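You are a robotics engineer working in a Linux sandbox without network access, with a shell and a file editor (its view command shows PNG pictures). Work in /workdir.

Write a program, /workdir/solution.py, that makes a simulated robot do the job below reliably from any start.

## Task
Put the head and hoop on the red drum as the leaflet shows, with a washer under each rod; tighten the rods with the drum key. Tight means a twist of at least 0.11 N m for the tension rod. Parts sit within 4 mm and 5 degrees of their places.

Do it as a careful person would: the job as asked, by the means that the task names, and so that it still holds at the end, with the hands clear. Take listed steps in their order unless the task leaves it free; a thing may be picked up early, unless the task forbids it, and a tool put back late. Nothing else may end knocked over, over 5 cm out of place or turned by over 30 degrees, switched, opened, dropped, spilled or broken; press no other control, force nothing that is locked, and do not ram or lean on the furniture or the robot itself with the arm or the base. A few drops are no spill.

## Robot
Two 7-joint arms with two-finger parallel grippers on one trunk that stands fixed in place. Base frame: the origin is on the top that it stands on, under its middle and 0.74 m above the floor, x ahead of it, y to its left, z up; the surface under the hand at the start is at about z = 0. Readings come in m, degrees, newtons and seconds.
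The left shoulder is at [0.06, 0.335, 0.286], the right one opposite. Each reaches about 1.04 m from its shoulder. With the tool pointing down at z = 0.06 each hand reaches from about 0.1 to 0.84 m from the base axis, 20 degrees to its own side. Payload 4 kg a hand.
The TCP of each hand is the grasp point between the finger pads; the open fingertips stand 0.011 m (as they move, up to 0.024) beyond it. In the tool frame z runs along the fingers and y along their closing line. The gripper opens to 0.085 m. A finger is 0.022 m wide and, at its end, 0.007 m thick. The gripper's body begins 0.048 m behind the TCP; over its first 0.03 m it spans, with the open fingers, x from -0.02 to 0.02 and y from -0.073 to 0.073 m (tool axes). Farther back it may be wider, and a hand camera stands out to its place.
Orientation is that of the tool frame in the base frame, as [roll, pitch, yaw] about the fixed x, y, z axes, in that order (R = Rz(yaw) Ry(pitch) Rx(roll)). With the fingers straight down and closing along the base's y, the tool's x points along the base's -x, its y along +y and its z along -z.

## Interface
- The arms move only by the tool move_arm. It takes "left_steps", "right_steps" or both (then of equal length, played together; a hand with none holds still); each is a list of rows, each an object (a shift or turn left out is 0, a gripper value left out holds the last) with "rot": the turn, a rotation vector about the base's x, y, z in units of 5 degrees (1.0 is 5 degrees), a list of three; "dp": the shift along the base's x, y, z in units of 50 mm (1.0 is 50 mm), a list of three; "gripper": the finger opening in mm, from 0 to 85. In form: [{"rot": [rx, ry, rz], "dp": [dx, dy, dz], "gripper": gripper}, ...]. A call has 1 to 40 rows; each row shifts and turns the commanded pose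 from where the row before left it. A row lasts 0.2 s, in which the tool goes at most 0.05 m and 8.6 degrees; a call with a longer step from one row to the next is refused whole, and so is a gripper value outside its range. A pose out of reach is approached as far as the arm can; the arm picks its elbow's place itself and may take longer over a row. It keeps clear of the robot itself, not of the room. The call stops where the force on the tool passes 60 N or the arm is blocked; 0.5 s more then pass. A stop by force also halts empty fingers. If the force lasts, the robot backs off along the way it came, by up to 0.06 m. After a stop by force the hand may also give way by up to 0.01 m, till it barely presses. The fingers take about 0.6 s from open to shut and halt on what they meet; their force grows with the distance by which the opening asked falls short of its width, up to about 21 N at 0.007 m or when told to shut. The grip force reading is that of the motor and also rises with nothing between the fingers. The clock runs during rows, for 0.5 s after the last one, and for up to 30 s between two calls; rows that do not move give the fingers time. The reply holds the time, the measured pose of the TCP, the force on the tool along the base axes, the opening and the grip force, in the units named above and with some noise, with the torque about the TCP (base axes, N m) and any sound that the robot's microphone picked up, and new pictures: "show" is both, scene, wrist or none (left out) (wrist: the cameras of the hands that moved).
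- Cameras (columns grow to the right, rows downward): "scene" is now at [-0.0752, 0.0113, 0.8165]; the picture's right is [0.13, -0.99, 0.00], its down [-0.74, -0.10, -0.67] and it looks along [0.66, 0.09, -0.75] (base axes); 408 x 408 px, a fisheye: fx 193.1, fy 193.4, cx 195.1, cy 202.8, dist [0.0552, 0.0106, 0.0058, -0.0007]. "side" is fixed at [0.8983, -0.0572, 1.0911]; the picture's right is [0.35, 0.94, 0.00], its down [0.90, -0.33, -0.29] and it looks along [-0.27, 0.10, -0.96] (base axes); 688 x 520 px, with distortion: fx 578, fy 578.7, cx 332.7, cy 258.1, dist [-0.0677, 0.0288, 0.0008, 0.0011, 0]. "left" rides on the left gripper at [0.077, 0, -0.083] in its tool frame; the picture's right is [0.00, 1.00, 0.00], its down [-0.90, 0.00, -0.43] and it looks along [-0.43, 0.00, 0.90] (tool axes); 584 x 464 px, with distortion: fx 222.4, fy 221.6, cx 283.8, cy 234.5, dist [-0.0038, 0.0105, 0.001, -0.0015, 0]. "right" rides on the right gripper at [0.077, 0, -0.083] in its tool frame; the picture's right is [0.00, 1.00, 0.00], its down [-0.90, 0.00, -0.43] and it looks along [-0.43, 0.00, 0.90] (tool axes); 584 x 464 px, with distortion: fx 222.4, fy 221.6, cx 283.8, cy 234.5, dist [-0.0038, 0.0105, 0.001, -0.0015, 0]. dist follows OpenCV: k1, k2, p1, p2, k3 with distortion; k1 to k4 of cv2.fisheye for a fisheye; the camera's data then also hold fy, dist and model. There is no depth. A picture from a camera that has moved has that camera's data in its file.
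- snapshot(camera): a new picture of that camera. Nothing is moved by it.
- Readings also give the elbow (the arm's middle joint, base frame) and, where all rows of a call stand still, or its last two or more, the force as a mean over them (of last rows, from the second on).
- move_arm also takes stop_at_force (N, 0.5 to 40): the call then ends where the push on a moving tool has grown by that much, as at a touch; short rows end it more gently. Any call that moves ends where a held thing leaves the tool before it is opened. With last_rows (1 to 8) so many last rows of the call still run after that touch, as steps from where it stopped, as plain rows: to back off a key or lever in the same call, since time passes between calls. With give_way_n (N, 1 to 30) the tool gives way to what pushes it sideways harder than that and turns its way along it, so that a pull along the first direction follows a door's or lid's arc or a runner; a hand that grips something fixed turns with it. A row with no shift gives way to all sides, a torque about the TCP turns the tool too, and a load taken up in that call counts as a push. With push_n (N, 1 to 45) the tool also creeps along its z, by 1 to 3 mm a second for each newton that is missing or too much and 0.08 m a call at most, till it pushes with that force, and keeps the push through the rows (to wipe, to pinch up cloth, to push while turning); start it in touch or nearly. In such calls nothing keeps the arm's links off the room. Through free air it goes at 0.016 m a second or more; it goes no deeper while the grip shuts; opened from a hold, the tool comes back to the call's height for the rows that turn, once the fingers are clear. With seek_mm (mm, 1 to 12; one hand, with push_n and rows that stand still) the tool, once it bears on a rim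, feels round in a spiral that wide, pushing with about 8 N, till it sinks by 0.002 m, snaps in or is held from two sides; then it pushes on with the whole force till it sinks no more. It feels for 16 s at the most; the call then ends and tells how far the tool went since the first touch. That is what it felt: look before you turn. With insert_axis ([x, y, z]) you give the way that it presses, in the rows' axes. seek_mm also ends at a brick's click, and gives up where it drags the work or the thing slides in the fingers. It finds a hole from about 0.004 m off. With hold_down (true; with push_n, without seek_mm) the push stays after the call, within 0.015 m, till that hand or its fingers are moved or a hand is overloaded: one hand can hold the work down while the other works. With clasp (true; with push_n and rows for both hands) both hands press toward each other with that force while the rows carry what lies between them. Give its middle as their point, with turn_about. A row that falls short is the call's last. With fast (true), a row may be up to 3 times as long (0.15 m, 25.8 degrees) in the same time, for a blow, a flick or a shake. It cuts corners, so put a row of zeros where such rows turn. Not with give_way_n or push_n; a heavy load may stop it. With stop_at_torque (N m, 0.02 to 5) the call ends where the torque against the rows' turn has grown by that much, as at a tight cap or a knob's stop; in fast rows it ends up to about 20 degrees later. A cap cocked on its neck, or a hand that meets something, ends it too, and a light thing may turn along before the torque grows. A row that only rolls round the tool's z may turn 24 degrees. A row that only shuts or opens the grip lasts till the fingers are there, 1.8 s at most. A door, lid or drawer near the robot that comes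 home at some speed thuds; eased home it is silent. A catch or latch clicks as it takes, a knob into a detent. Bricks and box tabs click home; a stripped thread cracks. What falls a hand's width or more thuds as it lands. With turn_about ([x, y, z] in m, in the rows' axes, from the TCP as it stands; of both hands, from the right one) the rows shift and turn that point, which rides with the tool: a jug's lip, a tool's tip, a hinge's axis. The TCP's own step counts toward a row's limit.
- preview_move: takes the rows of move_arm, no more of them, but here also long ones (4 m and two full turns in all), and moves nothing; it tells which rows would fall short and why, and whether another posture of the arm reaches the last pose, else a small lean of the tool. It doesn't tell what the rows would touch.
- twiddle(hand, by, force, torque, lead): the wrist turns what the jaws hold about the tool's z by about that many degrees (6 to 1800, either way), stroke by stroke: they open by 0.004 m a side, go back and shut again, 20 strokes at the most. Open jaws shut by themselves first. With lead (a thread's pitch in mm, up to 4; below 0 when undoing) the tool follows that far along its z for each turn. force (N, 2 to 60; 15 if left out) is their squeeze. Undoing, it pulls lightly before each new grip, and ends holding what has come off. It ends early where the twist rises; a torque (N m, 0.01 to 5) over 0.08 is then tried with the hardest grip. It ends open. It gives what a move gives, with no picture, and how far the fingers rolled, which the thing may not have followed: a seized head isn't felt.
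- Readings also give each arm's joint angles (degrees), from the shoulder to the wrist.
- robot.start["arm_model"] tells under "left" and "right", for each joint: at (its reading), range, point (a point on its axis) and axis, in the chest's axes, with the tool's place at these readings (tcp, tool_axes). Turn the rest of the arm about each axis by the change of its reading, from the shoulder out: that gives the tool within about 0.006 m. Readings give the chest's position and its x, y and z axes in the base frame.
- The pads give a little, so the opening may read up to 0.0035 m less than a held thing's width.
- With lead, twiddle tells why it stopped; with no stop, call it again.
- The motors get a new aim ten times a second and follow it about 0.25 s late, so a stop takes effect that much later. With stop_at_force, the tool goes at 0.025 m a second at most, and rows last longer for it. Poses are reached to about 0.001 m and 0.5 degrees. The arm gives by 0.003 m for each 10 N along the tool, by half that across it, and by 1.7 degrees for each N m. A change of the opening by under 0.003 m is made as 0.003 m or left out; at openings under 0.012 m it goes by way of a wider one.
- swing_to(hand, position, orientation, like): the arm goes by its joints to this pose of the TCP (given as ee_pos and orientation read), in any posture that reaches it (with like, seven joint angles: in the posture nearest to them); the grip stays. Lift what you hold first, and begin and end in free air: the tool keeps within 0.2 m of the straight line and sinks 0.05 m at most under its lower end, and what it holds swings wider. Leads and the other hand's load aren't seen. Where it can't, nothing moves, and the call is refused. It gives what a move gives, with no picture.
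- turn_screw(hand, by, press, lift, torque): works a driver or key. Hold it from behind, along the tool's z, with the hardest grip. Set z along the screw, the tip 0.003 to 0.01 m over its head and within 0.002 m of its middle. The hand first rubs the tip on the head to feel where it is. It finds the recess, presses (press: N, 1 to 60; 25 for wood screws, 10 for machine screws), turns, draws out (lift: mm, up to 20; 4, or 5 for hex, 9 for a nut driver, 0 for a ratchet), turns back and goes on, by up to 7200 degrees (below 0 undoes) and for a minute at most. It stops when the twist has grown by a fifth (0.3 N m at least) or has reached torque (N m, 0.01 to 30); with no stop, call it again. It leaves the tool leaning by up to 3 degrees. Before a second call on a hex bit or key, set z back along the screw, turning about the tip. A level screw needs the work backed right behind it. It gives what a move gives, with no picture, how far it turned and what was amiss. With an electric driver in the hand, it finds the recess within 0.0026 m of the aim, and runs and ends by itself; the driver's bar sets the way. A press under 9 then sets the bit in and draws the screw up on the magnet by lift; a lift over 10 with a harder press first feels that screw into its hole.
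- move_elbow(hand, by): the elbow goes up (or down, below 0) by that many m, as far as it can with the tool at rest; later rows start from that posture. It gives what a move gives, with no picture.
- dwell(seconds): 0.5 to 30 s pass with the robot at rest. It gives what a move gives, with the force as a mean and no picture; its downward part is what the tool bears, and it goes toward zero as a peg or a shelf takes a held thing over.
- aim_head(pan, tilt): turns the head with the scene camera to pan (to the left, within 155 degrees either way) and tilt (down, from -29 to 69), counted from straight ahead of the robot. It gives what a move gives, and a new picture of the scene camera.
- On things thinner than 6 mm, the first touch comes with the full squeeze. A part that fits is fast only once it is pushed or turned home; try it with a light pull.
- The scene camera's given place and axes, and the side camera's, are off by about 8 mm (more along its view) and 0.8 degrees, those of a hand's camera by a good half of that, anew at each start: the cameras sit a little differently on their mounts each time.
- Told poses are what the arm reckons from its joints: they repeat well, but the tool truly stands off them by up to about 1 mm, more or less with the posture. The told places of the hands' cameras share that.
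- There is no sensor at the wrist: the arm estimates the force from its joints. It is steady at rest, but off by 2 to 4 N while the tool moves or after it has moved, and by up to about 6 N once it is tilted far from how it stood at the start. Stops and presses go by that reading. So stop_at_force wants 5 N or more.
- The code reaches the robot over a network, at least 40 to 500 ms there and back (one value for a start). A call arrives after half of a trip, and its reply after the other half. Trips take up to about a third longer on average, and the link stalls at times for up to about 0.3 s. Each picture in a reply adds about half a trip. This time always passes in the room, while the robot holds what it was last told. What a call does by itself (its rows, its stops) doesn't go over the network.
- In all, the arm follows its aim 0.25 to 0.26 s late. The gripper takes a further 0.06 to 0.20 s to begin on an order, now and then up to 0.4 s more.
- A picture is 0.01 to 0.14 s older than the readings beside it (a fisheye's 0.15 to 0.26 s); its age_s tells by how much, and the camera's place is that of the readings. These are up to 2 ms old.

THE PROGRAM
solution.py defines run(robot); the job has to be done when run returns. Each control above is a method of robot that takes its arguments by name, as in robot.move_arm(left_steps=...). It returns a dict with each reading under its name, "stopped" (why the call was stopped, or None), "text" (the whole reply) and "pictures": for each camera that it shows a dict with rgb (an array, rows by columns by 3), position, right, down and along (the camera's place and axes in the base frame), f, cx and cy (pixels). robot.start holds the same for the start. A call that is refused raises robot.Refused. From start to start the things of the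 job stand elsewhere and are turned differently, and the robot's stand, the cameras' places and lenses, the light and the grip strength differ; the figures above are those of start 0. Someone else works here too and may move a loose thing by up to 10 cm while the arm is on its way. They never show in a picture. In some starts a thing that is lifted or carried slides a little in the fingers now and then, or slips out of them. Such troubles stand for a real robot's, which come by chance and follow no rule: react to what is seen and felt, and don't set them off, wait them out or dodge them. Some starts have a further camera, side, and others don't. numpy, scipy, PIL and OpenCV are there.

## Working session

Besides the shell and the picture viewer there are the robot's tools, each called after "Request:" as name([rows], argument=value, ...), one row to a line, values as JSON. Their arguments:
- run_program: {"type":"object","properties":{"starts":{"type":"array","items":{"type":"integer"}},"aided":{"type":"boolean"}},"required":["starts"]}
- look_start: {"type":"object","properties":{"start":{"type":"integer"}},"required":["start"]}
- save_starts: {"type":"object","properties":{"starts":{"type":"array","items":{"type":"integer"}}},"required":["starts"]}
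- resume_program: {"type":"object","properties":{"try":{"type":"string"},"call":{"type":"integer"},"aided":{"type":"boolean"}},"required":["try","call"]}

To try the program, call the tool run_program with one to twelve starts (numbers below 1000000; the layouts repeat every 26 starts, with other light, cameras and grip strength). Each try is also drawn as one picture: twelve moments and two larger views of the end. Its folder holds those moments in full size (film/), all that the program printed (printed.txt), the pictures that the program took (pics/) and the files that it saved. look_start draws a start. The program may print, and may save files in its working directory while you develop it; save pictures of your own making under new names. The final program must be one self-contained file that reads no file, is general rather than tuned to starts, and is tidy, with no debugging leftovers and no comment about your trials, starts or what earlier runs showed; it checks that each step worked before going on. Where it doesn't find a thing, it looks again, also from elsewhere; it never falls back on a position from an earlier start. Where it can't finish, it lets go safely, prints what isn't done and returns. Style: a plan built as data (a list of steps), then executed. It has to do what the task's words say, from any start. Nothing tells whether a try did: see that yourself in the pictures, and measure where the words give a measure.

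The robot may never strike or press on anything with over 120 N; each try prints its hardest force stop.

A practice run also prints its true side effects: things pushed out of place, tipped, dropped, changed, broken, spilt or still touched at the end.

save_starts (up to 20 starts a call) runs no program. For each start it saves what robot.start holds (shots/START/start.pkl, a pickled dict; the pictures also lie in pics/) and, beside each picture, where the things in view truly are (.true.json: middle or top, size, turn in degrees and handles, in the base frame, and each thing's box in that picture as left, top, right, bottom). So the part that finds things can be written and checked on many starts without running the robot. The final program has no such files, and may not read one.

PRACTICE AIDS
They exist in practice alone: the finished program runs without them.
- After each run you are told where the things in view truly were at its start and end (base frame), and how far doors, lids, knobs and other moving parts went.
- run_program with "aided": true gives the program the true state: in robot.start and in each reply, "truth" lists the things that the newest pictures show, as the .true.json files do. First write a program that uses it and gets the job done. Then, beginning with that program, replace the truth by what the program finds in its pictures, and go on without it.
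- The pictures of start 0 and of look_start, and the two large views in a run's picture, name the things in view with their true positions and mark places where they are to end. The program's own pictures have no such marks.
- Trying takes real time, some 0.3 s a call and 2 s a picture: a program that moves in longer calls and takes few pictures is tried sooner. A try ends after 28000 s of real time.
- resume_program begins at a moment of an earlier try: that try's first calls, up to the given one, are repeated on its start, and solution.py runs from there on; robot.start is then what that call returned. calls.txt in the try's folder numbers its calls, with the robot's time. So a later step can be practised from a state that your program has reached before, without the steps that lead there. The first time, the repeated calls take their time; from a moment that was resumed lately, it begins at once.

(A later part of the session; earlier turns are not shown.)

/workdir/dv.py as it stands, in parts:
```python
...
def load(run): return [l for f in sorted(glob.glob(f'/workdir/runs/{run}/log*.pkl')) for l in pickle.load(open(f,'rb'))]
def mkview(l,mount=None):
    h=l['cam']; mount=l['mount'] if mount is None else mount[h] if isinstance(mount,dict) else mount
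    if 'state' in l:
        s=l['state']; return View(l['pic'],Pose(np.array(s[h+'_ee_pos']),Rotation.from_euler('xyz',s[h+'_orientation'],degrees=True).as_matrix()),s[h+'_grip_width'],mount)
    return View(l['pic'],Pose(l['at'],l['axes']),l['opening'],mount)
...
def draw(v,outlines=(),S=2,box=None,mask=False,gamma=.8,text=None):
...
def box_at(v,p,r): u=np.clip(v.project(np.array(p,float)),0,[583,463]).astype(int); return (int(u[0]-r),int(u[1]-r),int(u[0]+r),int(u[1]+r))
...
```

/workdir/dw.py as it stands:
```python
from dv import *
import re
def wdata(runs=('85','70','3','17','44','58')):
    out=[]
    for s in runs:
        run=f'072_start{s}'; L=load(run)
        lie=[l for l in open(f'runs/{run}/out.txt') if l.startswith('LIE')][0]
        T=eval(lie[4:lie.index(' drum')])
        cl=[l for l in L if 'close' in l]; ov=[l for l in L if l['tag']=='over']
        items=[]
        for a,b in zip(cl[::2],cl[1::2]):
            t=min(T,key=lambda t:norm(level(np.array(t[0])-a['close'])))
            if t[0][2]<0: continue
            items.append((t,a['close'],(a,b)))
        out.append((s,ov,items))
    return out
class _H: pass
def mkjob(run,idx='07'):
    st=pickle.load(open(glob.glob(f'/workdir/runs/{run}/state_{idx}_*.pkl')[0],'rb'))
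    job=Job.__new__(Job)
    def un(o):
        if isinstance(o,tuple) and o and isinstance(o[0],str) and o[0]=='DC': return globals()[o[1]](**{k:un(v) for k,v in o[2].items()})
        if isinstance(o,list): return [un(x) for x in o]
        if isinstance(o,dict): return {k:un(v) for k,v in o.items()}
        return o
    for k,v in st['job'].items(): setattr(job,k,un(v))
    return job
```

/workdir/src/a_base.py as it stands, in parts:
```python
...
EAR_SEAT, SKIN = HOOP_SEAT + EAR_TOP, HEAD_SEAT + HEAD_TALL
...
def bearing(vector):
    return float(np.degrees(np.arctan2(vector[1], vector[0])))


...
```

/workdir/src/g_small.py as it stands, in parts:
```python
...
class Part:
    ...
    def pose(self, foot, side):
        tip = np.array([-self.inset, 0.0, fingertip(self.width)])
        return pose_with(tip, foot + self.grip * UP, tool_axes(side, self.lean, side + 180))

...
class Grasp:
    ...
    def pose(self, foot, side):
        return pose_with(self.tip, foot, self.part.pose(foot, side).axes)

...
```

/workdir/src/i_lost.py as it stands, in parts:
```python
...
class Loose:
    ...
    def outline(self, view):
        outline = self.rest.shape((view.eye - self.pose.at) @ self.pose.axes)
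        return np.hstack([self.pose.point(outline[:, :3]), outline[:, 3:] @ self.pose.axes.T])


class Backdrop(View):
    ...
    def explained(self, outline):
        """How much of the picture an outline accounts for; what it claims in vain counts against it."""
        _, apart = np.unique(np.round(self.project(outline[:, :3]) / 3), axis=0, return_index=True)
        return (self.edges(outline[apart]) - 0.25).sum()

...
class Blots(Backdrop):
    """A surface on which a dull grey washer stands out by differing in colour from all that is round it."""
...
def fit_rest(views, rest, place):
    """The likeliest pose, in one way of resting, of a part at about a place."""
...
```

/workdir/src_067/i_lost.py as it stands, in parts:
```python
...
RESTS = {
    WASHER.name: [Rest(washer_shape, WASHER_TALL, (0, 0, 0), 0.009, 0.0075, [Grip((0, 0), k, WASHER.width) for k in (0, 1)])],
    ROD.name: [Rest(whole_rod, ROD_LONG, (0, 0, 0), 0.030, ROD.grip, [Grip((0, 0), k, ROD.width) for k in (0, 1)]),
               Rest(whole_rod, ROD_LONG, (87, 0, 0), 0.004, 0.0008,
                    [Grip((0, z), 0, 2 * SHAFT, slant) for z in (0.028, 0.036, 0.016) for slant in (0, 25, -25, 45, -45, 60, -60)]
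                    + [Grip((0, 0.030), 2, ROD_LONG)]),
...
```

Request:
run_program(starts=[85,70,3,17,58], aided=true)

```text
start 85: the program ran to its end; ended at 1005 s after 529 calls; force stops 0; side effects: none; picture: runs/073_start85/film.png
truly, at the start (base frame, m): drum shell middle [0.504, -0.034, 0.05], turned -89.0 degrees; drum head middle [0.56, -0.295, 0.069], turned 90.0 degrees; drum hoop middle [0.508, 0.228, 0.015], turned -2.0 degrees; sleeved washer middle [0.694, -0.17, 0.033], turned 90.0 degrees; sleeved washer middle [0.694, -0.132, 0.033], turned 90.0 degrees; sleeved washer middle [0.694, -0.094, 0.033], turned 90.0 degrees; sleeved washer middle [0.694, -0.056, 0.033], turned 90.0 degrees; tension rod middle [0.694, -0.018, 0.03], turned 90.0 degrees; tension rod middle [0.694, 0.02, 0.03], turned 90.0 degrees; tension rod middle [0.694, 0.058, 0.03], turned 90.0 degrees; tension rod middle [0.694, 0.096, 0.03], turned 90.0 degrees; leaflet middle [0.241, -0.052, 0.133], turned 96.0 degrees
truly, at the end (base frame, m): drum shell middle [0.504, -0.034, 0.05], turned -89.0 degrees; drum head middle [0.505, -0.034, 0.093], turned 90.0 degrees; drum hoop middle [0.505, -0.035, 0.098], turned 91.0 degrees; sleeved washer middle [0.589, 0.053, 0.097], turned -90.0 degrees; sleeved washer middle [0.417, 0.049, 0.097], turned -129.0 degrees; sleeved washer middle [0.422, -0.121, 0.1], turned -68.0 degrees; sleeved washer middle [0.593, -0.119, 0.097], turned -90.0 degrees; tension rod middle [0.694, -0.018, 0.03], turned 90.0 degrees; tension rod middle [0.694, 0.02, 0.03], turned 90.0 degrees; tension rod middle [0.694, 0.058, 0.03], turned 90.0 degrees; tension rod middle [0.694, 0.096, 0.03], turned 90.0 degrees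; yellow patch lead middle [0.415, 0.532, 0.004]; drum key middle [0.694, 0.145, 0.05], turned -180.0 degrees; yellow patch plug middle [0.276, 0.508, 0.008], turned -90.0 degrees; yellow patch plug middle [0.276, 0.556, 0.008], turned -90.0 degrees; green patch lead middle [0.415, 0.625, 0.004]
washer 0: forced slip
washer 1: forced slip
washer 2: forced slip
washer 3: forced slip

start 70: the program ran to its end; ended at 1339 s after 590 calls; force stops 0; side effects: none; picture: runs/073_start70/film.png
truly, at the start (base frame, m): drum shell middle [0.524, -0.066, 0.05], turned -178.0 degrees; drum head middle [0.56, -0.295, 0.069], turned 90.0 degrees; drum hoop middle [0.554, 0.322, 0.015], turned -156.0 degrees; sleeved washer middle [0.694, -0.17, 0.033], turned 90.0 degrees; sleeved washer middle [0.694, -0.132, 0.033], turned 90.0 degrees; sleeved washer middle [0.694, -0.094, 0.033], turned 90.0 degrees; sleeved washer middle [0.694, -0.056, 0.033], turned 90.0 degrees; tension rod middle [0.694, -0.018, 0.03], turned 90.0 degrees; tension rod middle [0.694, 0.02, 0.03], turned 90.0 degrees; tension rod middle [0.694, 0.058, 0.03], turned 90.0 degrees; tension rod middle [0.694, 0.096, 0.03], turned 90.0 degrees; leaflet middle [0.221, -0.022, 0.133], turned 102.0 degrees; drum key middle [0.694, 0.145, 0.05], turned -180.0 degrees
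truly, at the end (base frame, m): drum shell middle [0.524, -0.066, 0.05], turned -178.0 degrees; drum head middle [0.524, -0.066, 0.093], turned 75.0 degrees; drum hoop middle [0.523, -0.067, 0.098], turned -178.0 degrees; sleeved washer middle [0.607, 0.023, 0.097], turned 146.0 degrees; sleeved washer middle [0.435, 0.016, 0.097], turned -178.0 degrees; sleeved washer middle [0.525, -0.068, 0.108], turned 0.0 degrees; sleeved washer middle [0.694, -0.056, 0.033], turned 90.0 degrees; tension rod middle [0.694, -0.018, 0.03], turned 90.0 degrees; tension rod middle [0.694, 0.02, 0.03], turned 90.0 degrees; tension rod middle [0.694, 0.058, 0.03], turned 90.0 degrees; tension rod middle [0.694, 0.096, 0.03], turned 90.0 degrees; drum key middle [0.694, 0.145, 0.05], turned -180.0 degrees; yellow patch lead middle [0.415, 0.532, 0.004]; leaflet middle [0.221, -0.022, 0.133], turned 102.0 degrees; yellow patch plug middle [0.276, 0.508, 0.008], turned -90.0 degrees; yellow patch plug middle [0.276, 0.556, 0.008], turned -90.0 degrees
washer 0: forced slip
washer 1: forced slip
washer 2: forced slip
washer 2: the washer could not be picked up

start 3: the program ran to its end; ended at 251 s after 137 calls; force stops 0; side effects: tom washer0 on the floor; picture: runs/073_start3/film.png
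truly, at the start (base frame, m): drum shell middle [0.504, -0.006, 0.05], turned -119.0 degrees; drum head middle [0.56, -0.295, 0.069], turned 90.0 degrees; drum hoop middle [0.506, 0.3, 0.015], turned 21.0 degrees; sleeved washer middle [0.694, -0.17, 0.033], turned 90.0 degrees; sleeved washer middle [0.694, -0.132, 0.033], turned 90.0 degrees; sleeved washer middle [0.694, -0.094, 0.033], turned 90.0 degrees; sleeved washer middle [0.694, -0.056, 0.033], turned 90.0 degrees; tension rod middle [0.694, -0.018, 0.03], turned 90.0 degrees; tension rod middle [0.694, 0.02, 0.03], turned 90.0 degrees; tension rod middle [0.694, 0.058, 0.03], turned 90.0 degrees; tension rod middle [0.694, 0.096, 0.03], turned 90.0 degrees; leaflet middle [0.199, -0.042, 0.133], turned 97.0 degrees; drum key middle [0.694, 0.145, 0.05], turned -180.0 degrees; yellow patch lead middle [0.415, 0.532, 0.004]; yellow patch plug middle [0.276, 0.508, 0.008], turned -90.0 degrees; yellow patch plug middle [0.276, 0.556, 0.008], turned -90.0 degrees
truly, at the end (base frame, m): drum shell middle [0.504, -0.006, 0.05], turned -119.0 degrees; drum head middle [0.503, -0.005, 0.093], turned 90.0 degrees; drum hoop middle [0.503, -0.006, 0.098], turned 62.0 degrees; sleeved washer middle [2.015, -1.63, -0.733], turned 136.0 degrees; sleeved washer middle [0.694, -0.132, 0.033], turned 90.0 degrees; sleeved washer middle [0.694, -0.094, 0.033], turned 90.0 degrees; sleeved washer middle [0.694, -0.056, 0.033], turned 90.0 degrees; tension rod middle [0.694, -0.018, 0.03], turned 90.0 degrees; tension rod middle [0.694, 0.02, 0.03], turned 90.0 degrees; tension rod middle [0.694, 0.058, 0.03], turned 90.0 degrees; tension rod middle [0.694, 0.096, 0.03], turned 90.0 degrees; drum key middle [0.694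, 0.145, 0.05], turned -180.0 degrees; microphone barrel middle [0.34, -0.63, 0.052], turned -90.0 degrees; microphone body middle [0.37, -0.73, 0.024], turned -90.0 degrees; leaflet middle [0.199, -0.042, 0.133], turned 97.0 degrees
washer 0: forced slip

start 17: the program ran to its end; ended at 318 s after 146 calls; force stops 0; side effects: tom washer0 on the floor; picture: runs/073_start17/film.png
truly, at the start (base frame, m): drum shell middle [0.488, -0.042, 0.05], turned 174.0 degrees; drum head middle [0.56, -0.295, 0.069], turned 90.0 degrees; drum hoop middle [0.517, 0.357, 0.015], turned -5.0 degrees; sleeved washer middle [0.694, -0.17, 0.033], turned 90.0 degrees; sleeved washer middle [0.694, -0.132, 0.033], turned 90.0 degrees; sleeved washer middle [0.694, -0.094, 0.033], turned 90.0 degrees; sleeved washer middle [0.694, -0.056, 0.033], turned 90.0 degrees; tension rod middle [0.694, -0.018, 0.03], turned 90.0 degrees; tension rod middle [0.694, 0.02, 0.03], turned 90.0 degrees; tension rod middle [0.694, 0.058, 0.03], turned 90.0 degrees; tension rod middle [0.694, 0.096, 0.03], turned 90.0 degrees; leaflet middle [0.236, -0.01, 0.133], turned 83.0 degrees; drum key middle [0.694, 0.145, 0.05], turned -180.0 degrees
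truly, at the end (base frame, m): drum shell middle [0.488, -0.042, 0.05], turned 174.0 degrees; drum head middle [0.488, -0.042, 0.093], turned 75.0 degrees; drum hoop middle [0.487, -0.042, 0.098], turned -6.0 degrees; sleeved washer middle [1.183, 0.221, -0.734], turned -39.0 degrees; sleeved washer middle [0.694, -0.132, 0.033], turned 90.0 degrees; sleeved washer middle [0.694, -0.094, 0.033], turned 90.0 degrees; sleeved washer middle [0.694, -0.056, 0.033], turned 90.0 degrees; tension rod middle [0.694, -0.018, 0.03], turned 90.0 degrees; tension rod middle [0.694, 0.02, 0.03], turned 90.0 degrees; tension rod middle [0.694, 0.058, 0.03], turned 90.0 degrees; tension rod middle [0.694, 0.096, 0.03], turned 90.0 degrees; drum key middle [0.694, 0.145, 0.05], turned -180.0 degrees; microphone barrel middle [0.34, -0.63, 0.052], turned -90.0 degrees; leaflet middle [0.236, -0.01, 0.133], turned 83.0 degrees; microphone body middle [0.37, -0.73, 0.024], turned -90.0 degrees
washer 0: forced slip

start 58: the program ran to its end; ended at 443 s after 249 calls; force stops 0; side effects: tom washer1 on the floor; picture: runs/073_start58/film.png
truly, at the start (base frame, m): drum shell middle [0.485, 0.038, 0.05], turned -109.0 degrees; drum head middle [0.56, -0.295, 0.069], turned 90.0 degrees; drum hoop middle [0.547, 0.34, 0.015], turned -26.0 degrees; sleeved washer middle [0.694, -0.17, 0.033], turned 90.0 degrees; sleeved washer middle [0.694, -0.132, 0.033], turned 90.0 degrees; sleeved washer middle [0.694, -0.094, 0.033], turned 90.0 degrees; sleeved washer middle [0.694, -0.056, 0.033], turned 90.0 degrees; tension rod middle [0.694, -0.018, 0.03], turned 90.0 degrees; tension rod middle [0.694, 0.02, 0.03], turned 90.0 degrees; tension rod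 middle [0.694, 0.058, 0.03], turned 90.0 degrees; tension rod middle [0.694, 0.096, 0.03], turned 90.0 degrees; leaflet middle [0.241, -0.033, 0.133], turned 88.0 degrees; drum key middle [0.694, 0.145, 0.05], turned -180.0 degrees
truly, at the end (base frame, m): drum shell middle [0.485, 0.038, 0.05], turned -109.0 degrees; drum head middle [0.484, 0.038, 0.093], turned 90.0 degrees; drum hoop middle [0.485, 0.038, 0.098], turned -20.0 degrees; sleeved washer middle [0.595, 0.09, 0.097], turned 130.0 degrees; sleeved washer middle [0.77, -0.032, -0.733], turned -35.0 degrees; sleeved washer middle [0.694, -0.094, 0.033], turned 90.0 degrees; sleeved washer middle [0.694, -0.056, 0.033], turned 90.0 degrees; tension rod middle [0.694, 0.096, 0.03], turned 90.0 degrees; leaflet middle [0.241, -0.033, 0.133], turned 88.0 degrees; drum key middle [0.694, 0.145, 0.05], turned -180.0 degrees; microphone barrel middle [0.34, -0.63, 0.052], turned -90.0 degrees; yellow patch lead middle [0.415, 0.532, 0.004]; yellow patch plug middle [0.276, 0.508, 0.008], turned -90.0 degrees; microphone body middle [0.37, -0.73, 0.024], turned -90.0 degrees
washer 0: forced slip
washer 1: forced slip
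```

```bash
cd /workdir && cp final_067.py solution.py; for s in 85 70 3 17 58; do echo == $s; grep -E "DROP|RETRIEVE|IDENT|PINCH|GOT|DONE|GONE|PRINT|FAIL|GAVE|Error" runs/073_start$s/out.txt | cut -c1-230; done
```

```text
== 85
DROP 11 near [591.8, 6.5, 210.0]
PRINT washer 0: forced slip
RETRIEVE washer left real 282 [('her', [0.572, -0.03, 0.108], 62.0, 180)]
IDENT [574.9, -31.3, 101.5] 0.51 (180, 0, 0) [572.7, -31.1, 105.5] h-3 [7.0, 10.0, 4.0, 27.0] true [('her', [0.572, -0.03, 0.108], 62.0, 180)] view 10
PINCH right line 0 slant 0 lean 0 side 87 w14.7
IDENT [504.2, -37.2, 101.5] 0.48 (180, 0, 0) [504.4, -36.6, 105.5] h3 [6.0, 6.0, 1.0, 24.0] true [('her', [0.504, -0.035, 0.108], -54.0, 180)] view 13
PINCH right line 0 slant 0.0 lean 37 side 93 w14.1
IDENT [503.5, -40.6, 101.5] 0.48 (90, 0, 0) [503.3, -39.5, 108.6] h-179 [10.0, 12.0, 23.0, 4.0] true [('her', [0.503, -0.04, 0.109], -180.0, 90)] view 16
PINCH right line 0 slant 0.0 lean 37 side -89 w14.1
IDENT [504.9, -40.2, 101.5] 0.69 (0, 0, 0) [504.6, -40.1, 108.5] h4 [33.0, 8.0, 12.0, 10.0] true [('her', [0.504, -0.039, 0.108], -135.0, 0)] view 19
GOT washer foot [503.1, -37.6, 104.5] w14.1 [('her', [0.503, -0.038, 0.108], -134.0, 0)] real 443
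DONE [('her', [0.589, 0.052, 0.097], -90.0, 0)]
DROP 0 near [694.1, -134.4, 99.3]
PRINT washer 1: forced slip
RETRIEVE washer left real 525 [('her', [0.69, -0.127, 0.036], 93.0, 0)]
IDENT [421.3, -16.4, 101.5] 0.03 (90, 0, 0) [417.3, -20.0, 108.6] h-35 [-14.0, -12.0, -5.0, -15.0] true [] view 34
IDENT [445.3, -44.4, 101.5] 0.12 (41, 0, 0) [450.6, -29.4, 109.2] h15 [-16.0, -9.0, -11.0, -20.0] true [] view 36
IDENT [374.6, -61.3, 0.0] 0.14 (90, 0, 0) [383.3, -77.7, 7.1] h115 [-7.0, -5.0, 6.0, -6.0] true [] view 44
IDENT [464.7, 79.0, 0.0] 0.18 (90, 0, 0) [472.4, 74.9, 7.1] h9 [-8.0, -8.0, 4.0, -10.0] true [] view 46
IDENT [390.7, 51.0, 0.0] 0.10 (90, 0, 0) [392.4, 40.1, 7.1] h87 [-9.0, -5.0, 0.0, -6.0] true [] view 48
IDENT [374.6, -13.3, 0.0] 0.12 (90, 0, 0) [376.5, -37.0, 7.1] h90 [-9.0, -7.0, 6.0, -8.0] true [] view 50
IDENT [526.2, 103.3, 0.0] 0.01 (90, 0, 0) [527.2, 118.4, 7.1] h-6 [-10.0, -10.0, -8.0, -13.0] true [] view 52
IDENT [694.0, -132.7, 30.0] 0.38 (180, 0, 0) [691.3, -127.7, 34.0] h3 [10.0, 9.0, 1.0, 13.0] true [('her', [0.69, -0.127, 0.036], 93.0, 0), ('her', [0.694, -0.094, 0.033], 90.0, 0)] view 55
PINCH right line 1 slant 0 lean 0 side 3 w13.7
IDENT [504.6, -36.9, 101.5] 0.53 (0, 0, 0) [504.3, -35.9, 108.5] h-5 [18.0, 8.0, 10.0, 3.0] true [('her', [0.504, -0.036, 0.108], 91.0, 0)] view 58
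GOT washer foot [503.7, -34.9, 104.5] w14.5 [('her', [0.504, -0.036, 0.108], 90.0, 0)] real 709
DONE [('her', [0.417, 0.05, 0.097], -130.0, 0)]
DROP 15 near [542.5, -102.9, 210.0]
PRINT washer 2: forced slip
RETRIEVE washer left real 806 [('her', [0.54, -0.078, 0.108], 67.0, 180)]
IDENT [542.1, -79.9, 101.5] 0.53 (0, 0, 0) [541.8, -78.9, 108.5] h2 [20.0, 10.0, 13.0, 14.0] true [('her', [0.54, -0.078, 0.108], 67.0, 180)] view 73
GOT washer foot [541.3, -77.4, 104.5] w14.7 [('her', [0.54, -0.078, 0.108], 67.0, 180)] real 836
DONE []
DROP 14 near [632.8, -82.8, 210.0]
PRINT washer 3: forced slip
RETRIEVE washer right real 940 [('her', [0.422, -0.121, 0.1], -68.0, 180), ('her', [0.607, -0.155, 0.007], 60.0, 90)]
IDENT [421.7, -16.1, 101.5] 0.07 (90, 0, 0) [431.4, -25.6, 108.6] h-27 [-13.0, -11.0, -5.0, -15.0] true [] view 88
IDENT [447.7, -44.1, 101.5] 0.12 (41, 0, 0) [454.4, -29.4, 109.2] h12 [-17.0, -11.0, -12.0, -19.0] true [] view 90
IDENT [606.4, -156.2, 0.0] 0.47 (0, 0, 0) [608.9, -157.2, 7.0] h-1 [8.0, 6.0, 5.0, 2.0] true [('her', [0.607, -0.155, 0.007], 60.0, 90)] view 98
PINCH right line 0 slant 15 lean 0 side -76 w15.1
IDENT [503.8, -37.4, 101.5] 0.43 (90, 0, 0) [504.1, -36.3, 108.6] h138 [3.0, 9.0, 17.0, 1.0] true [('her', [0.502, -0.036, 0.109], 139.0, 90)] view 101
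PINCH left line 0 slant 0.0 lean 37 side -132 w14.1
IDENT [505.0, -33.4, 101.5] 0.63 (0, 0, 0) [504.6, -32.8, 108.5] h3 [29.0, 7.0, 14.0, 10.0] true [('her', [0.504, -0.032, 0.108], -45.0, 0)] view 104
GOT washer foot [504.6, -32.1, 104.5] w14.1 [('her', [0.503, -0.032, 0.108], -44.0, 0)] real 1114
DONE [('her', [0.593, -0.119, 0.097], -90.0, 0)]
== 70
DROP 8 near [650.8, -93.7, 210.0]
PRINT washer 0: forced slip
RETRIEVE washer right real 312 [('her', [0.663, -0.11, 0.006], 107.0, 0)]
IDENT [471.0, -78.8, 101.5] 0.10 (41, 0, 0) [483.7, -65.2, 109.2] h0 [-12.0, -8.0, -10.0, -22.0] true [] view 10
IDENT [439.0, -48.8, 101.5] 0.05 (90, 0, 0) [444.9, -60.0, 108.6] h158 [-14.0, -12.0, -6.0, -15.0] true [] view 12
IDENT [664.3, -108.8, 0.0] 0.34 (180, 0, 0) [663.3, -109.7, 4.0] h0 [2.0, -1.0, -2.0, 4.0] true [('her', [0.663, -0.11, 0.006], 107.0, 0)] view 20
PINCH right line 1 slant 0 lean -10 side 0 w14.8
IDENT [525.3, -65.9, 101.5] 0.74 (0, 0, 0) [524.7, -64.9, 108.5] h5 [38.0, 8.0, 5.0, 12.0] true [('her', [0.525, -0.065, 0.108], 106.0, 0)] view 23
GOT washer foot [524.6, -65.1, 104.5] w14.8 [('her', [0.525, -0.065, 0.108], 106.0, 0)] real 432
DONE [('her', [0.606, 0.023, 0.097], 146.0, 0)]
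DROP 1 near [694.4, -131.7, 127.1]
PRINT washer 1: forced slip
RETRIEVE washer left real 521 [('her', [0.694, -0.133, 0.036], -1.0, 89)]
IDENT [470.3, -78.4, 101.5] 0.03 (90, 0, 0) [465.7, -97.8, 108.6] h88 [-17.0, -10.0, -10.0, -19.0] true [] view 38
IDENT [440.3, -48.4, 101.5] 0.05 (90, 0, 0) [446.1, -58.2, 108.6] h160 [-13.0, -12.0, -5.0, -14.0] true [] view 40
IDENT [290.8, -222.3, 0.0] 0.03 (90, 0, 0) [277.2, -228.5, 7.1] h-165 [-8.0, -8.0, -3.0, -8.0] true [] view 48
IDENT [394.8, -42.3, 0.0] 0.14 (90, 0, 0) [394.9, -58.0, 7.1] h87 [-9.0, -6.0, 3.0, -10.0] true [] view 50
IDENT [480.8, -184.3, 0.0] 0.10 (90, 0, 0) [494.4, -182.4, 7.1] h174 [-12.0, -8.0, 3.0, -10.0] true [] view 52
IDENT [549.5, 74.3, 0.0] 0.06 (90, 0, 0) [546.3, 85.7, 7.1] h-25 [-9.0, -9.0, -5.0, -11.0] true [] view 54
IDENT [474.9, 41.7, 0.0] 0.13 (90, 0, 0) [459.0, 31.5, 7.1] h27 [-6.0, -8.0, 4.0, -8.0] true [] view 56
IDENT [693.0, -133.3, 30.0] 0.36 (180, 0, 0) [694.7, -132.3, 34.0] h-2 [7.0, 5.0, 9.0, 11.0] true [('her', [0.694, -0.133, 0.036], -1.0, 89), ('her', [0.694, -0.094, 0.033], 90.0, 0)] view 59
PINCH right line 0 slant 0 lean 0 side 87 w14.8
IDENT [524.9, -62.2, 101.5] 0.62 (90, 0, 0) [525.3, -62.9, 108.6] h93 [-5.0, 5.0, 26.0, -4.0] true [('her', [0.524, -0.063, 0.109], -90.0, 90)] view 62
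PINCH right line 0 slant 0.0 lean 0 side -178 w14.1
IDENT [525.7, -66.5, 101.5] 0.47 (90, 0, 0) [525.3, -65.4, 108.6] h-177 [9.0, 6.0, 24.0, -4.0] true [('her', [0.525, -0.067, 0.109], 1.0, 90)] view 65
PINCH right line 0 slant 0.0 lean 37 side -87 w14.1
IDENT [522.6, -69.7, 101.5] 0.71 (0, 0, 0) [523.9, -68.8, 108.5] h1 [33.0, 8.0, 4.0, 8.0] true [('her', [0.524, -0.069, 0.108], 46.0, 0)] view 68
GOT washer foot [523.5, -69.8, 104.5] w14.1 [('her', [0.524, -0.069, 0.108], 46.0, 0)] real 832
DONE [('her', [0.435, 0.016, 0.097], -178.0, 0)]
DROP 4 near [694.6, -93.3, 210.0]
PRINT washer 2: forced slip
RETRIEVE washer right real 930 [('her', [0.694, -0.3, 0.006], -89.0, 180)]
IDENT [440.4, -49.0, 101.5] 0.03 (90, 0, 0) [436.2, -56.9, 108.6] h-29 [-14.0, -11.0, -6.0, -15.0] true [] view 83
IDENT [470.4, -79.0, 101.5] 0.06 (41, 0, 0) [483.7, -65.6, 109.2] h2 [-15.0, -9.0, -10.0, -18.0] true [] view 85
IDENT [695.4, -301.3, 0.0] 0.49 (0, 0, 0) [694.9, -300.2, 7.0] h16 [14.0, 7.0, -1.0, 12.0] true [('her', [0.694, -0.3, 0.006], -89.0, 180)] view 93
PINCH right line 0 slant 0 lean 0 side 106 w14.8
IDENT [524.2, -66.5, 101.5] 0.57 (180, 0, 0) [524.1, -66.5, 105.5] h2 [7.0, 2.0, -1.0, 33.0] true [('her', [0.524, -0.067, 0.108], 166.0, 180)] view 96
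PINCH right line 0 slant 0.0 lean 37 side 92 w14.1
IDENT [525.1, -70.1, 101.5] 0.48 (90, 0, 0) [525.5, -68.1, 108.6] h12 [10.0, 13.0, 25.0, 1.0] true [('her', [0.526, -0.069, 0.109], 9.0, 90)] view 99
PINCH right line 0 slant 0.0 lean 37 side 102 w14.1
IDENT [522.6, -63.2, 101.5] 0.53 (180, 0, 0) [522.8, -63.9, 105.5] h2 [11.0, 4.0, 3.0, 29.0] true [('her', [0.523, -0.064, 0.108], -179.0, 180)] view 102
PINCH right line 0 slant 0.0 lean 37 side 92 w14.1
IDENT [524.0, -69.6, 101.5] 0.43 (90, 0, 0) [524.8, -68.9, 108.6] h4 [8.0, 5.0, 20.0, 6.0] true [('her', [0.524, -0.07, 0.109], 0.0, 90)] view 105
PINCH right line 0 slant 0.0 lean 37 side 93 w14.1
IDENT [523.8, -64.7, 101.5] 0.48 (180, 0, 0) [524.0, -65.3, 105.5] h2 [5.0, 1.0, 3.0, 26.0] true [('her', [0.524, -0.065, 0.108], 179.0, 180)] view 108
PINCH right line 0 slant 0.0 lean 37 side 92 w14.1
PRINT washer 2: the washer could not be picked up
RETRIEVE washer right real 1338 [('her', [0.524, -0.069, 0.109], 0.0, 90)]
IDENT [523.7, -70.4, 101.5] 0.45 (90, 0, 0) [523.7, -68.2, 108.6] h2 [8.0, 7.0, 25.0, 1.0] true [('her', [0.524, -0.069, 0.109], 0.0, 90)] view 118
PINCH right line 0 slant 0.0 lean 37 side 92 w14.1
IDENT [522.5, -64.4, 101.5] 0.54 (180, 0, 0) [523.5, -65.2, 105.5] h2 [10.0, 3.0, 2.0, 31.0] true [('her', [0.524, -0.065, 0.108], -180.0, 180)] view 121
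PINCH right line 0 slant 0.0 lean 37 side 91 w14.1
IDENT [524.0, -69.1, 101.5] 0.51 (90, 0, 0) [523.3, -67.9, 108.6] h-180 [8.0, 4.0, 26.0, -14.0] true [('her', [0.523, -0.07, 0.109], 0.0, 90)] view 124
PINCH right line 0 slant 0.0 lean 37 side -90 w14.1
FAIL Traceback (most recent call last):
    if not attempt(job,f'washer {k}',put_washer,k): dbg('GAVEUP'); give_up(job,[]); return
    if _MADE[0]>_MOST[0] or _time.time()-_T0>_LONGEST[0]: raise RuntimeError('harness limit')
RuntimeError: harness limit
== 3
DROP 5 near [694.4, -169.6, 210.0]
PRINT washer 0: forced slip
RETRIEVE washer left real 273 [('her', [2.015, -1.63, -0.733], 136.0, 90)]
GONE
== 17
DROP 2 near [694.6, -170.3, 154.6]
PRINT washer 0: forced slip
RETRIEVE washer left real 336 [('her', [1.183, 0.221, -0.734], -39.0, 180)]
GONE
== 58
DROP 10 near [608.0, 9.6, 210.0]
PRINT washer 0: forced slip
RETRIEVE washer left real 276 [('her', [0.627, -0.03, 0.006], 105.0, 0)]
IDENT [398.2, 21.8, 101.5] 0.05 (90, 0, 0) [391.4, 6.8, 108.6] h98 [-13.0, -12.0, -7.0, -16.0] true [] view 10
IDENT [422.2, 49.8, 101.5] 0.10 (41, 0, 0) [419.3, 36.2, 109.2] h154 [-18.0, -10.0, -11.0, -21.0] true [] view 12
IDENT [628.6, -27.7, 0.0] 0.47 (180, 0, 0) [626.3, -30.1, 4.0] h2 [5.0, 5.0, -3.0, 8.0] true [('her', [0.627, -0.03, 0.006], 105.0, 0)] view 20
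PINCH right line 1 slant 0 lean 0 side 2 w14.7
IDENT [482.3, 38.9, 101.5] 0.71 (0, 0, 0) [484.0, 38.5, 108.5] h-3 [35.0, 9.0, 7.0, 7.0] true [('her', [0.485, 0.039, 0.108], 102.0, 0)] view 23
GOT washer foot [483.9, 38.0, 104.5] w14.7 [('her', [0.484, 0.038, 0.108], 102.0, 0)] real 407
DONE [('her', [0.595, 0.09, 0.097], 130.0, 0)]
DROP 6 near [676.7, -114.8, 210.0]
PRINT washer 1: forced slip
RETRIEVE washer left real 488 [('her', [0.77, -0.032, -0.733], -35.0, 90)]
GONE
```

```bash
cd /workdir && cat > dx.py <<'E'
from dw import *
def skin_items(runs):
    for run in runs:
        L=load(run); job=mkjob(run,'06')
        for i,l in enumerate(L):
            if 'ident' in l and l['ident'][3] and abs(l['ident'][1][2]-SKIN)<1e-3 and l['at'][2]<0.15:
                yield run,i,job,l['ident'][1],l['ident'][3][0],[Blots(job,mkview(x),SKIN) for x in L[i-1:i+1]]
E
python3 - <<'E'
from dx import *
ims=[]
for run,i,job,place,t,vs in skin_items(['073_start85','073_start70']):
    if (run[-2:],i) not in (('85',73),('85',16),('70',99),('70',105),('70',124),('70',65),('85',10),('70',102)): continue
    fs=[fit_rest(vs,r,place) for r in RESTS['washer']]
    b=max(fs,key=lambda f:sum(v.explained(f.outline(v)) for v in vs))
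    for v in vs:
        ims.append(draw(v,[],S=4,box=box_at(v,t['centre'],25),gamma=.6,text=f'{run[-2:]} {i} t{t["tilt"]}'))
        ims.append(draw(v,[b.outline(v)],S=4,box=box_at(v,t['centre'],25),gamma=.6,text=f'{b.rest.tilt[0]} h{bearing(b.pose.axes[:,0]):.0f}'))
cv2.imwrite('v/a.png',np.vstack([np.hstack(ims[i:i+8]) for i in range(0,len(ims),8)]))
E
```

```text
(no output)
```

View /workdir/v/a.png

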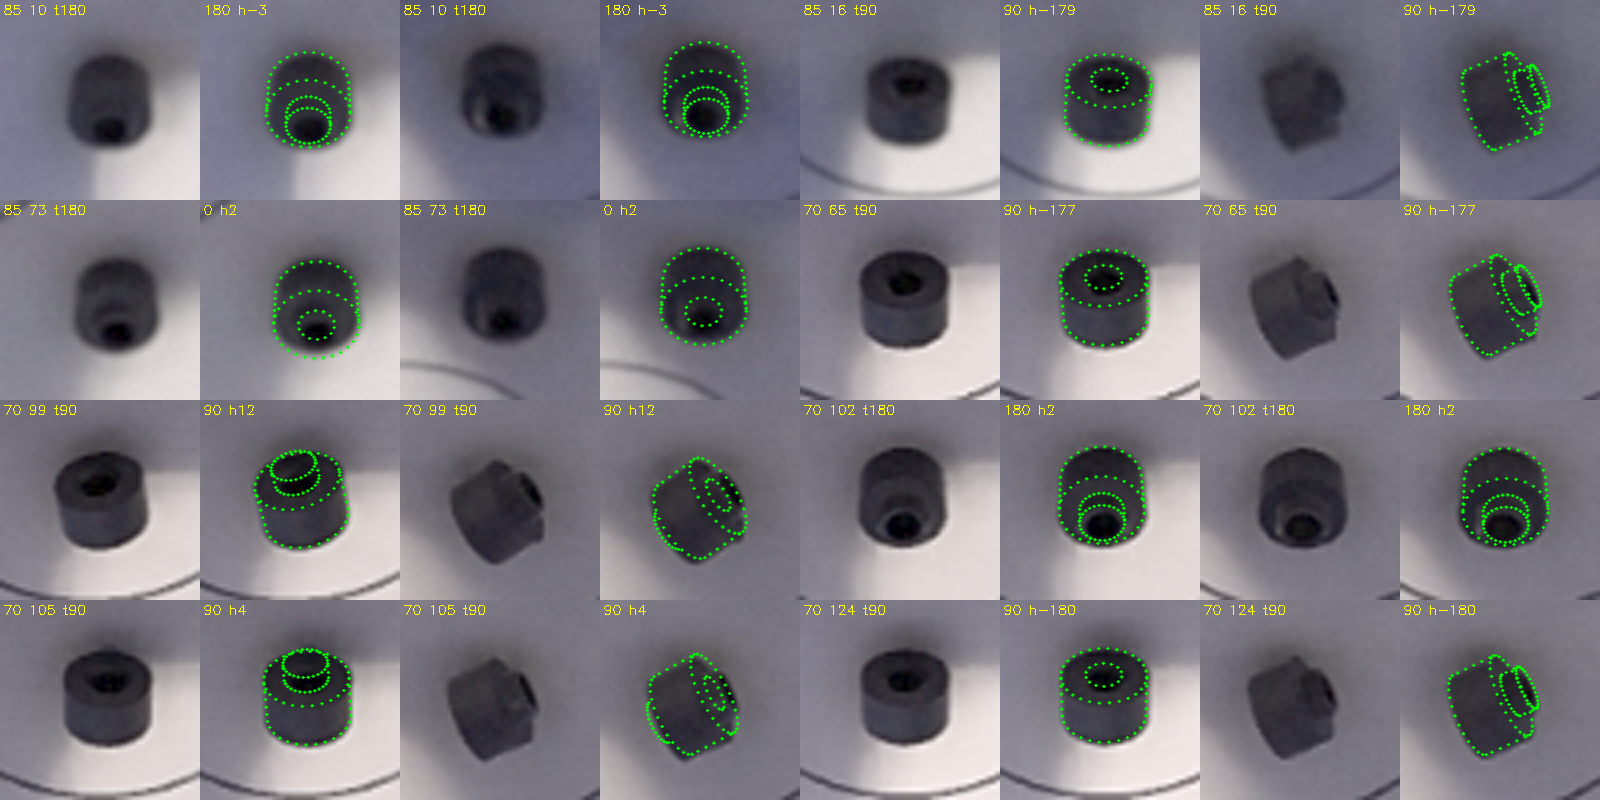

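```bash
cd /workdir; ls; cmp solution.py final_067.py && echo same; wc -l src/*.py; cat mk.sh
```

```text
M019.pkl
bundle.py
cal0.npy
cal1.py
cal2.py
crop.py
dev
dv.py
dw.py
dx.py
ed1.py
fin.py
final_047.py
final_065.py
final_067.py
hoops.pkl
id42.pkl
mk.sh
mont.py
out.txt
pics
prof.py
runs
sheet.py
shots
show.sh
solution.py
src
src_040
src_043
src_047
src_065
src_067
start0
summ.sh
t1.py
t10.py
t11.py
t12.py
t13.py
t14.py
t15.py
t16.py
t2.py
t20.py
t21.py
t22.py
t23.py
t24.py
t25.py
t26.py
t27.py
t28.py
t29.py
t3.py
t30.py
t31.py
t32.py
t33.py
t34.py
t35.py
t36.py
t37.py
t38.py
t39.py
t4.py
t40.py
t41.py
t42.py
t43.py
t44.py
t45.py
t46.py
t47.py
t5.py
t50.py
t51.py
t52.py
t53.py
t54.py
t55.py
t56.py
t6.py
t7.py
t8.py
t9.py
truth.py
tw1.py
tw2.py
tw3.py
tw4.py
tw5.py
unused.py
v
vis.py
same
   160 src/a_base.py
   157 src/b_view.py
   223 src/c_rig.py
   185 src/d_find.py
   171 src/e_job.py
   275 src/f_clasp.py
   314 src/g_small.py
   263 src/h_key.py
   347 src/i_lost.py
    30 src/y_plan.py
    68 src/z_run.py
  2193 total
#!/bin/bash
# mk.sh [dev files...] : build solution.py
cd /workdir; cat src/*.py "$@" > solution.py; python3 -c "import ast;ast.parse(open('/workdir/solution.py').read())"
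```

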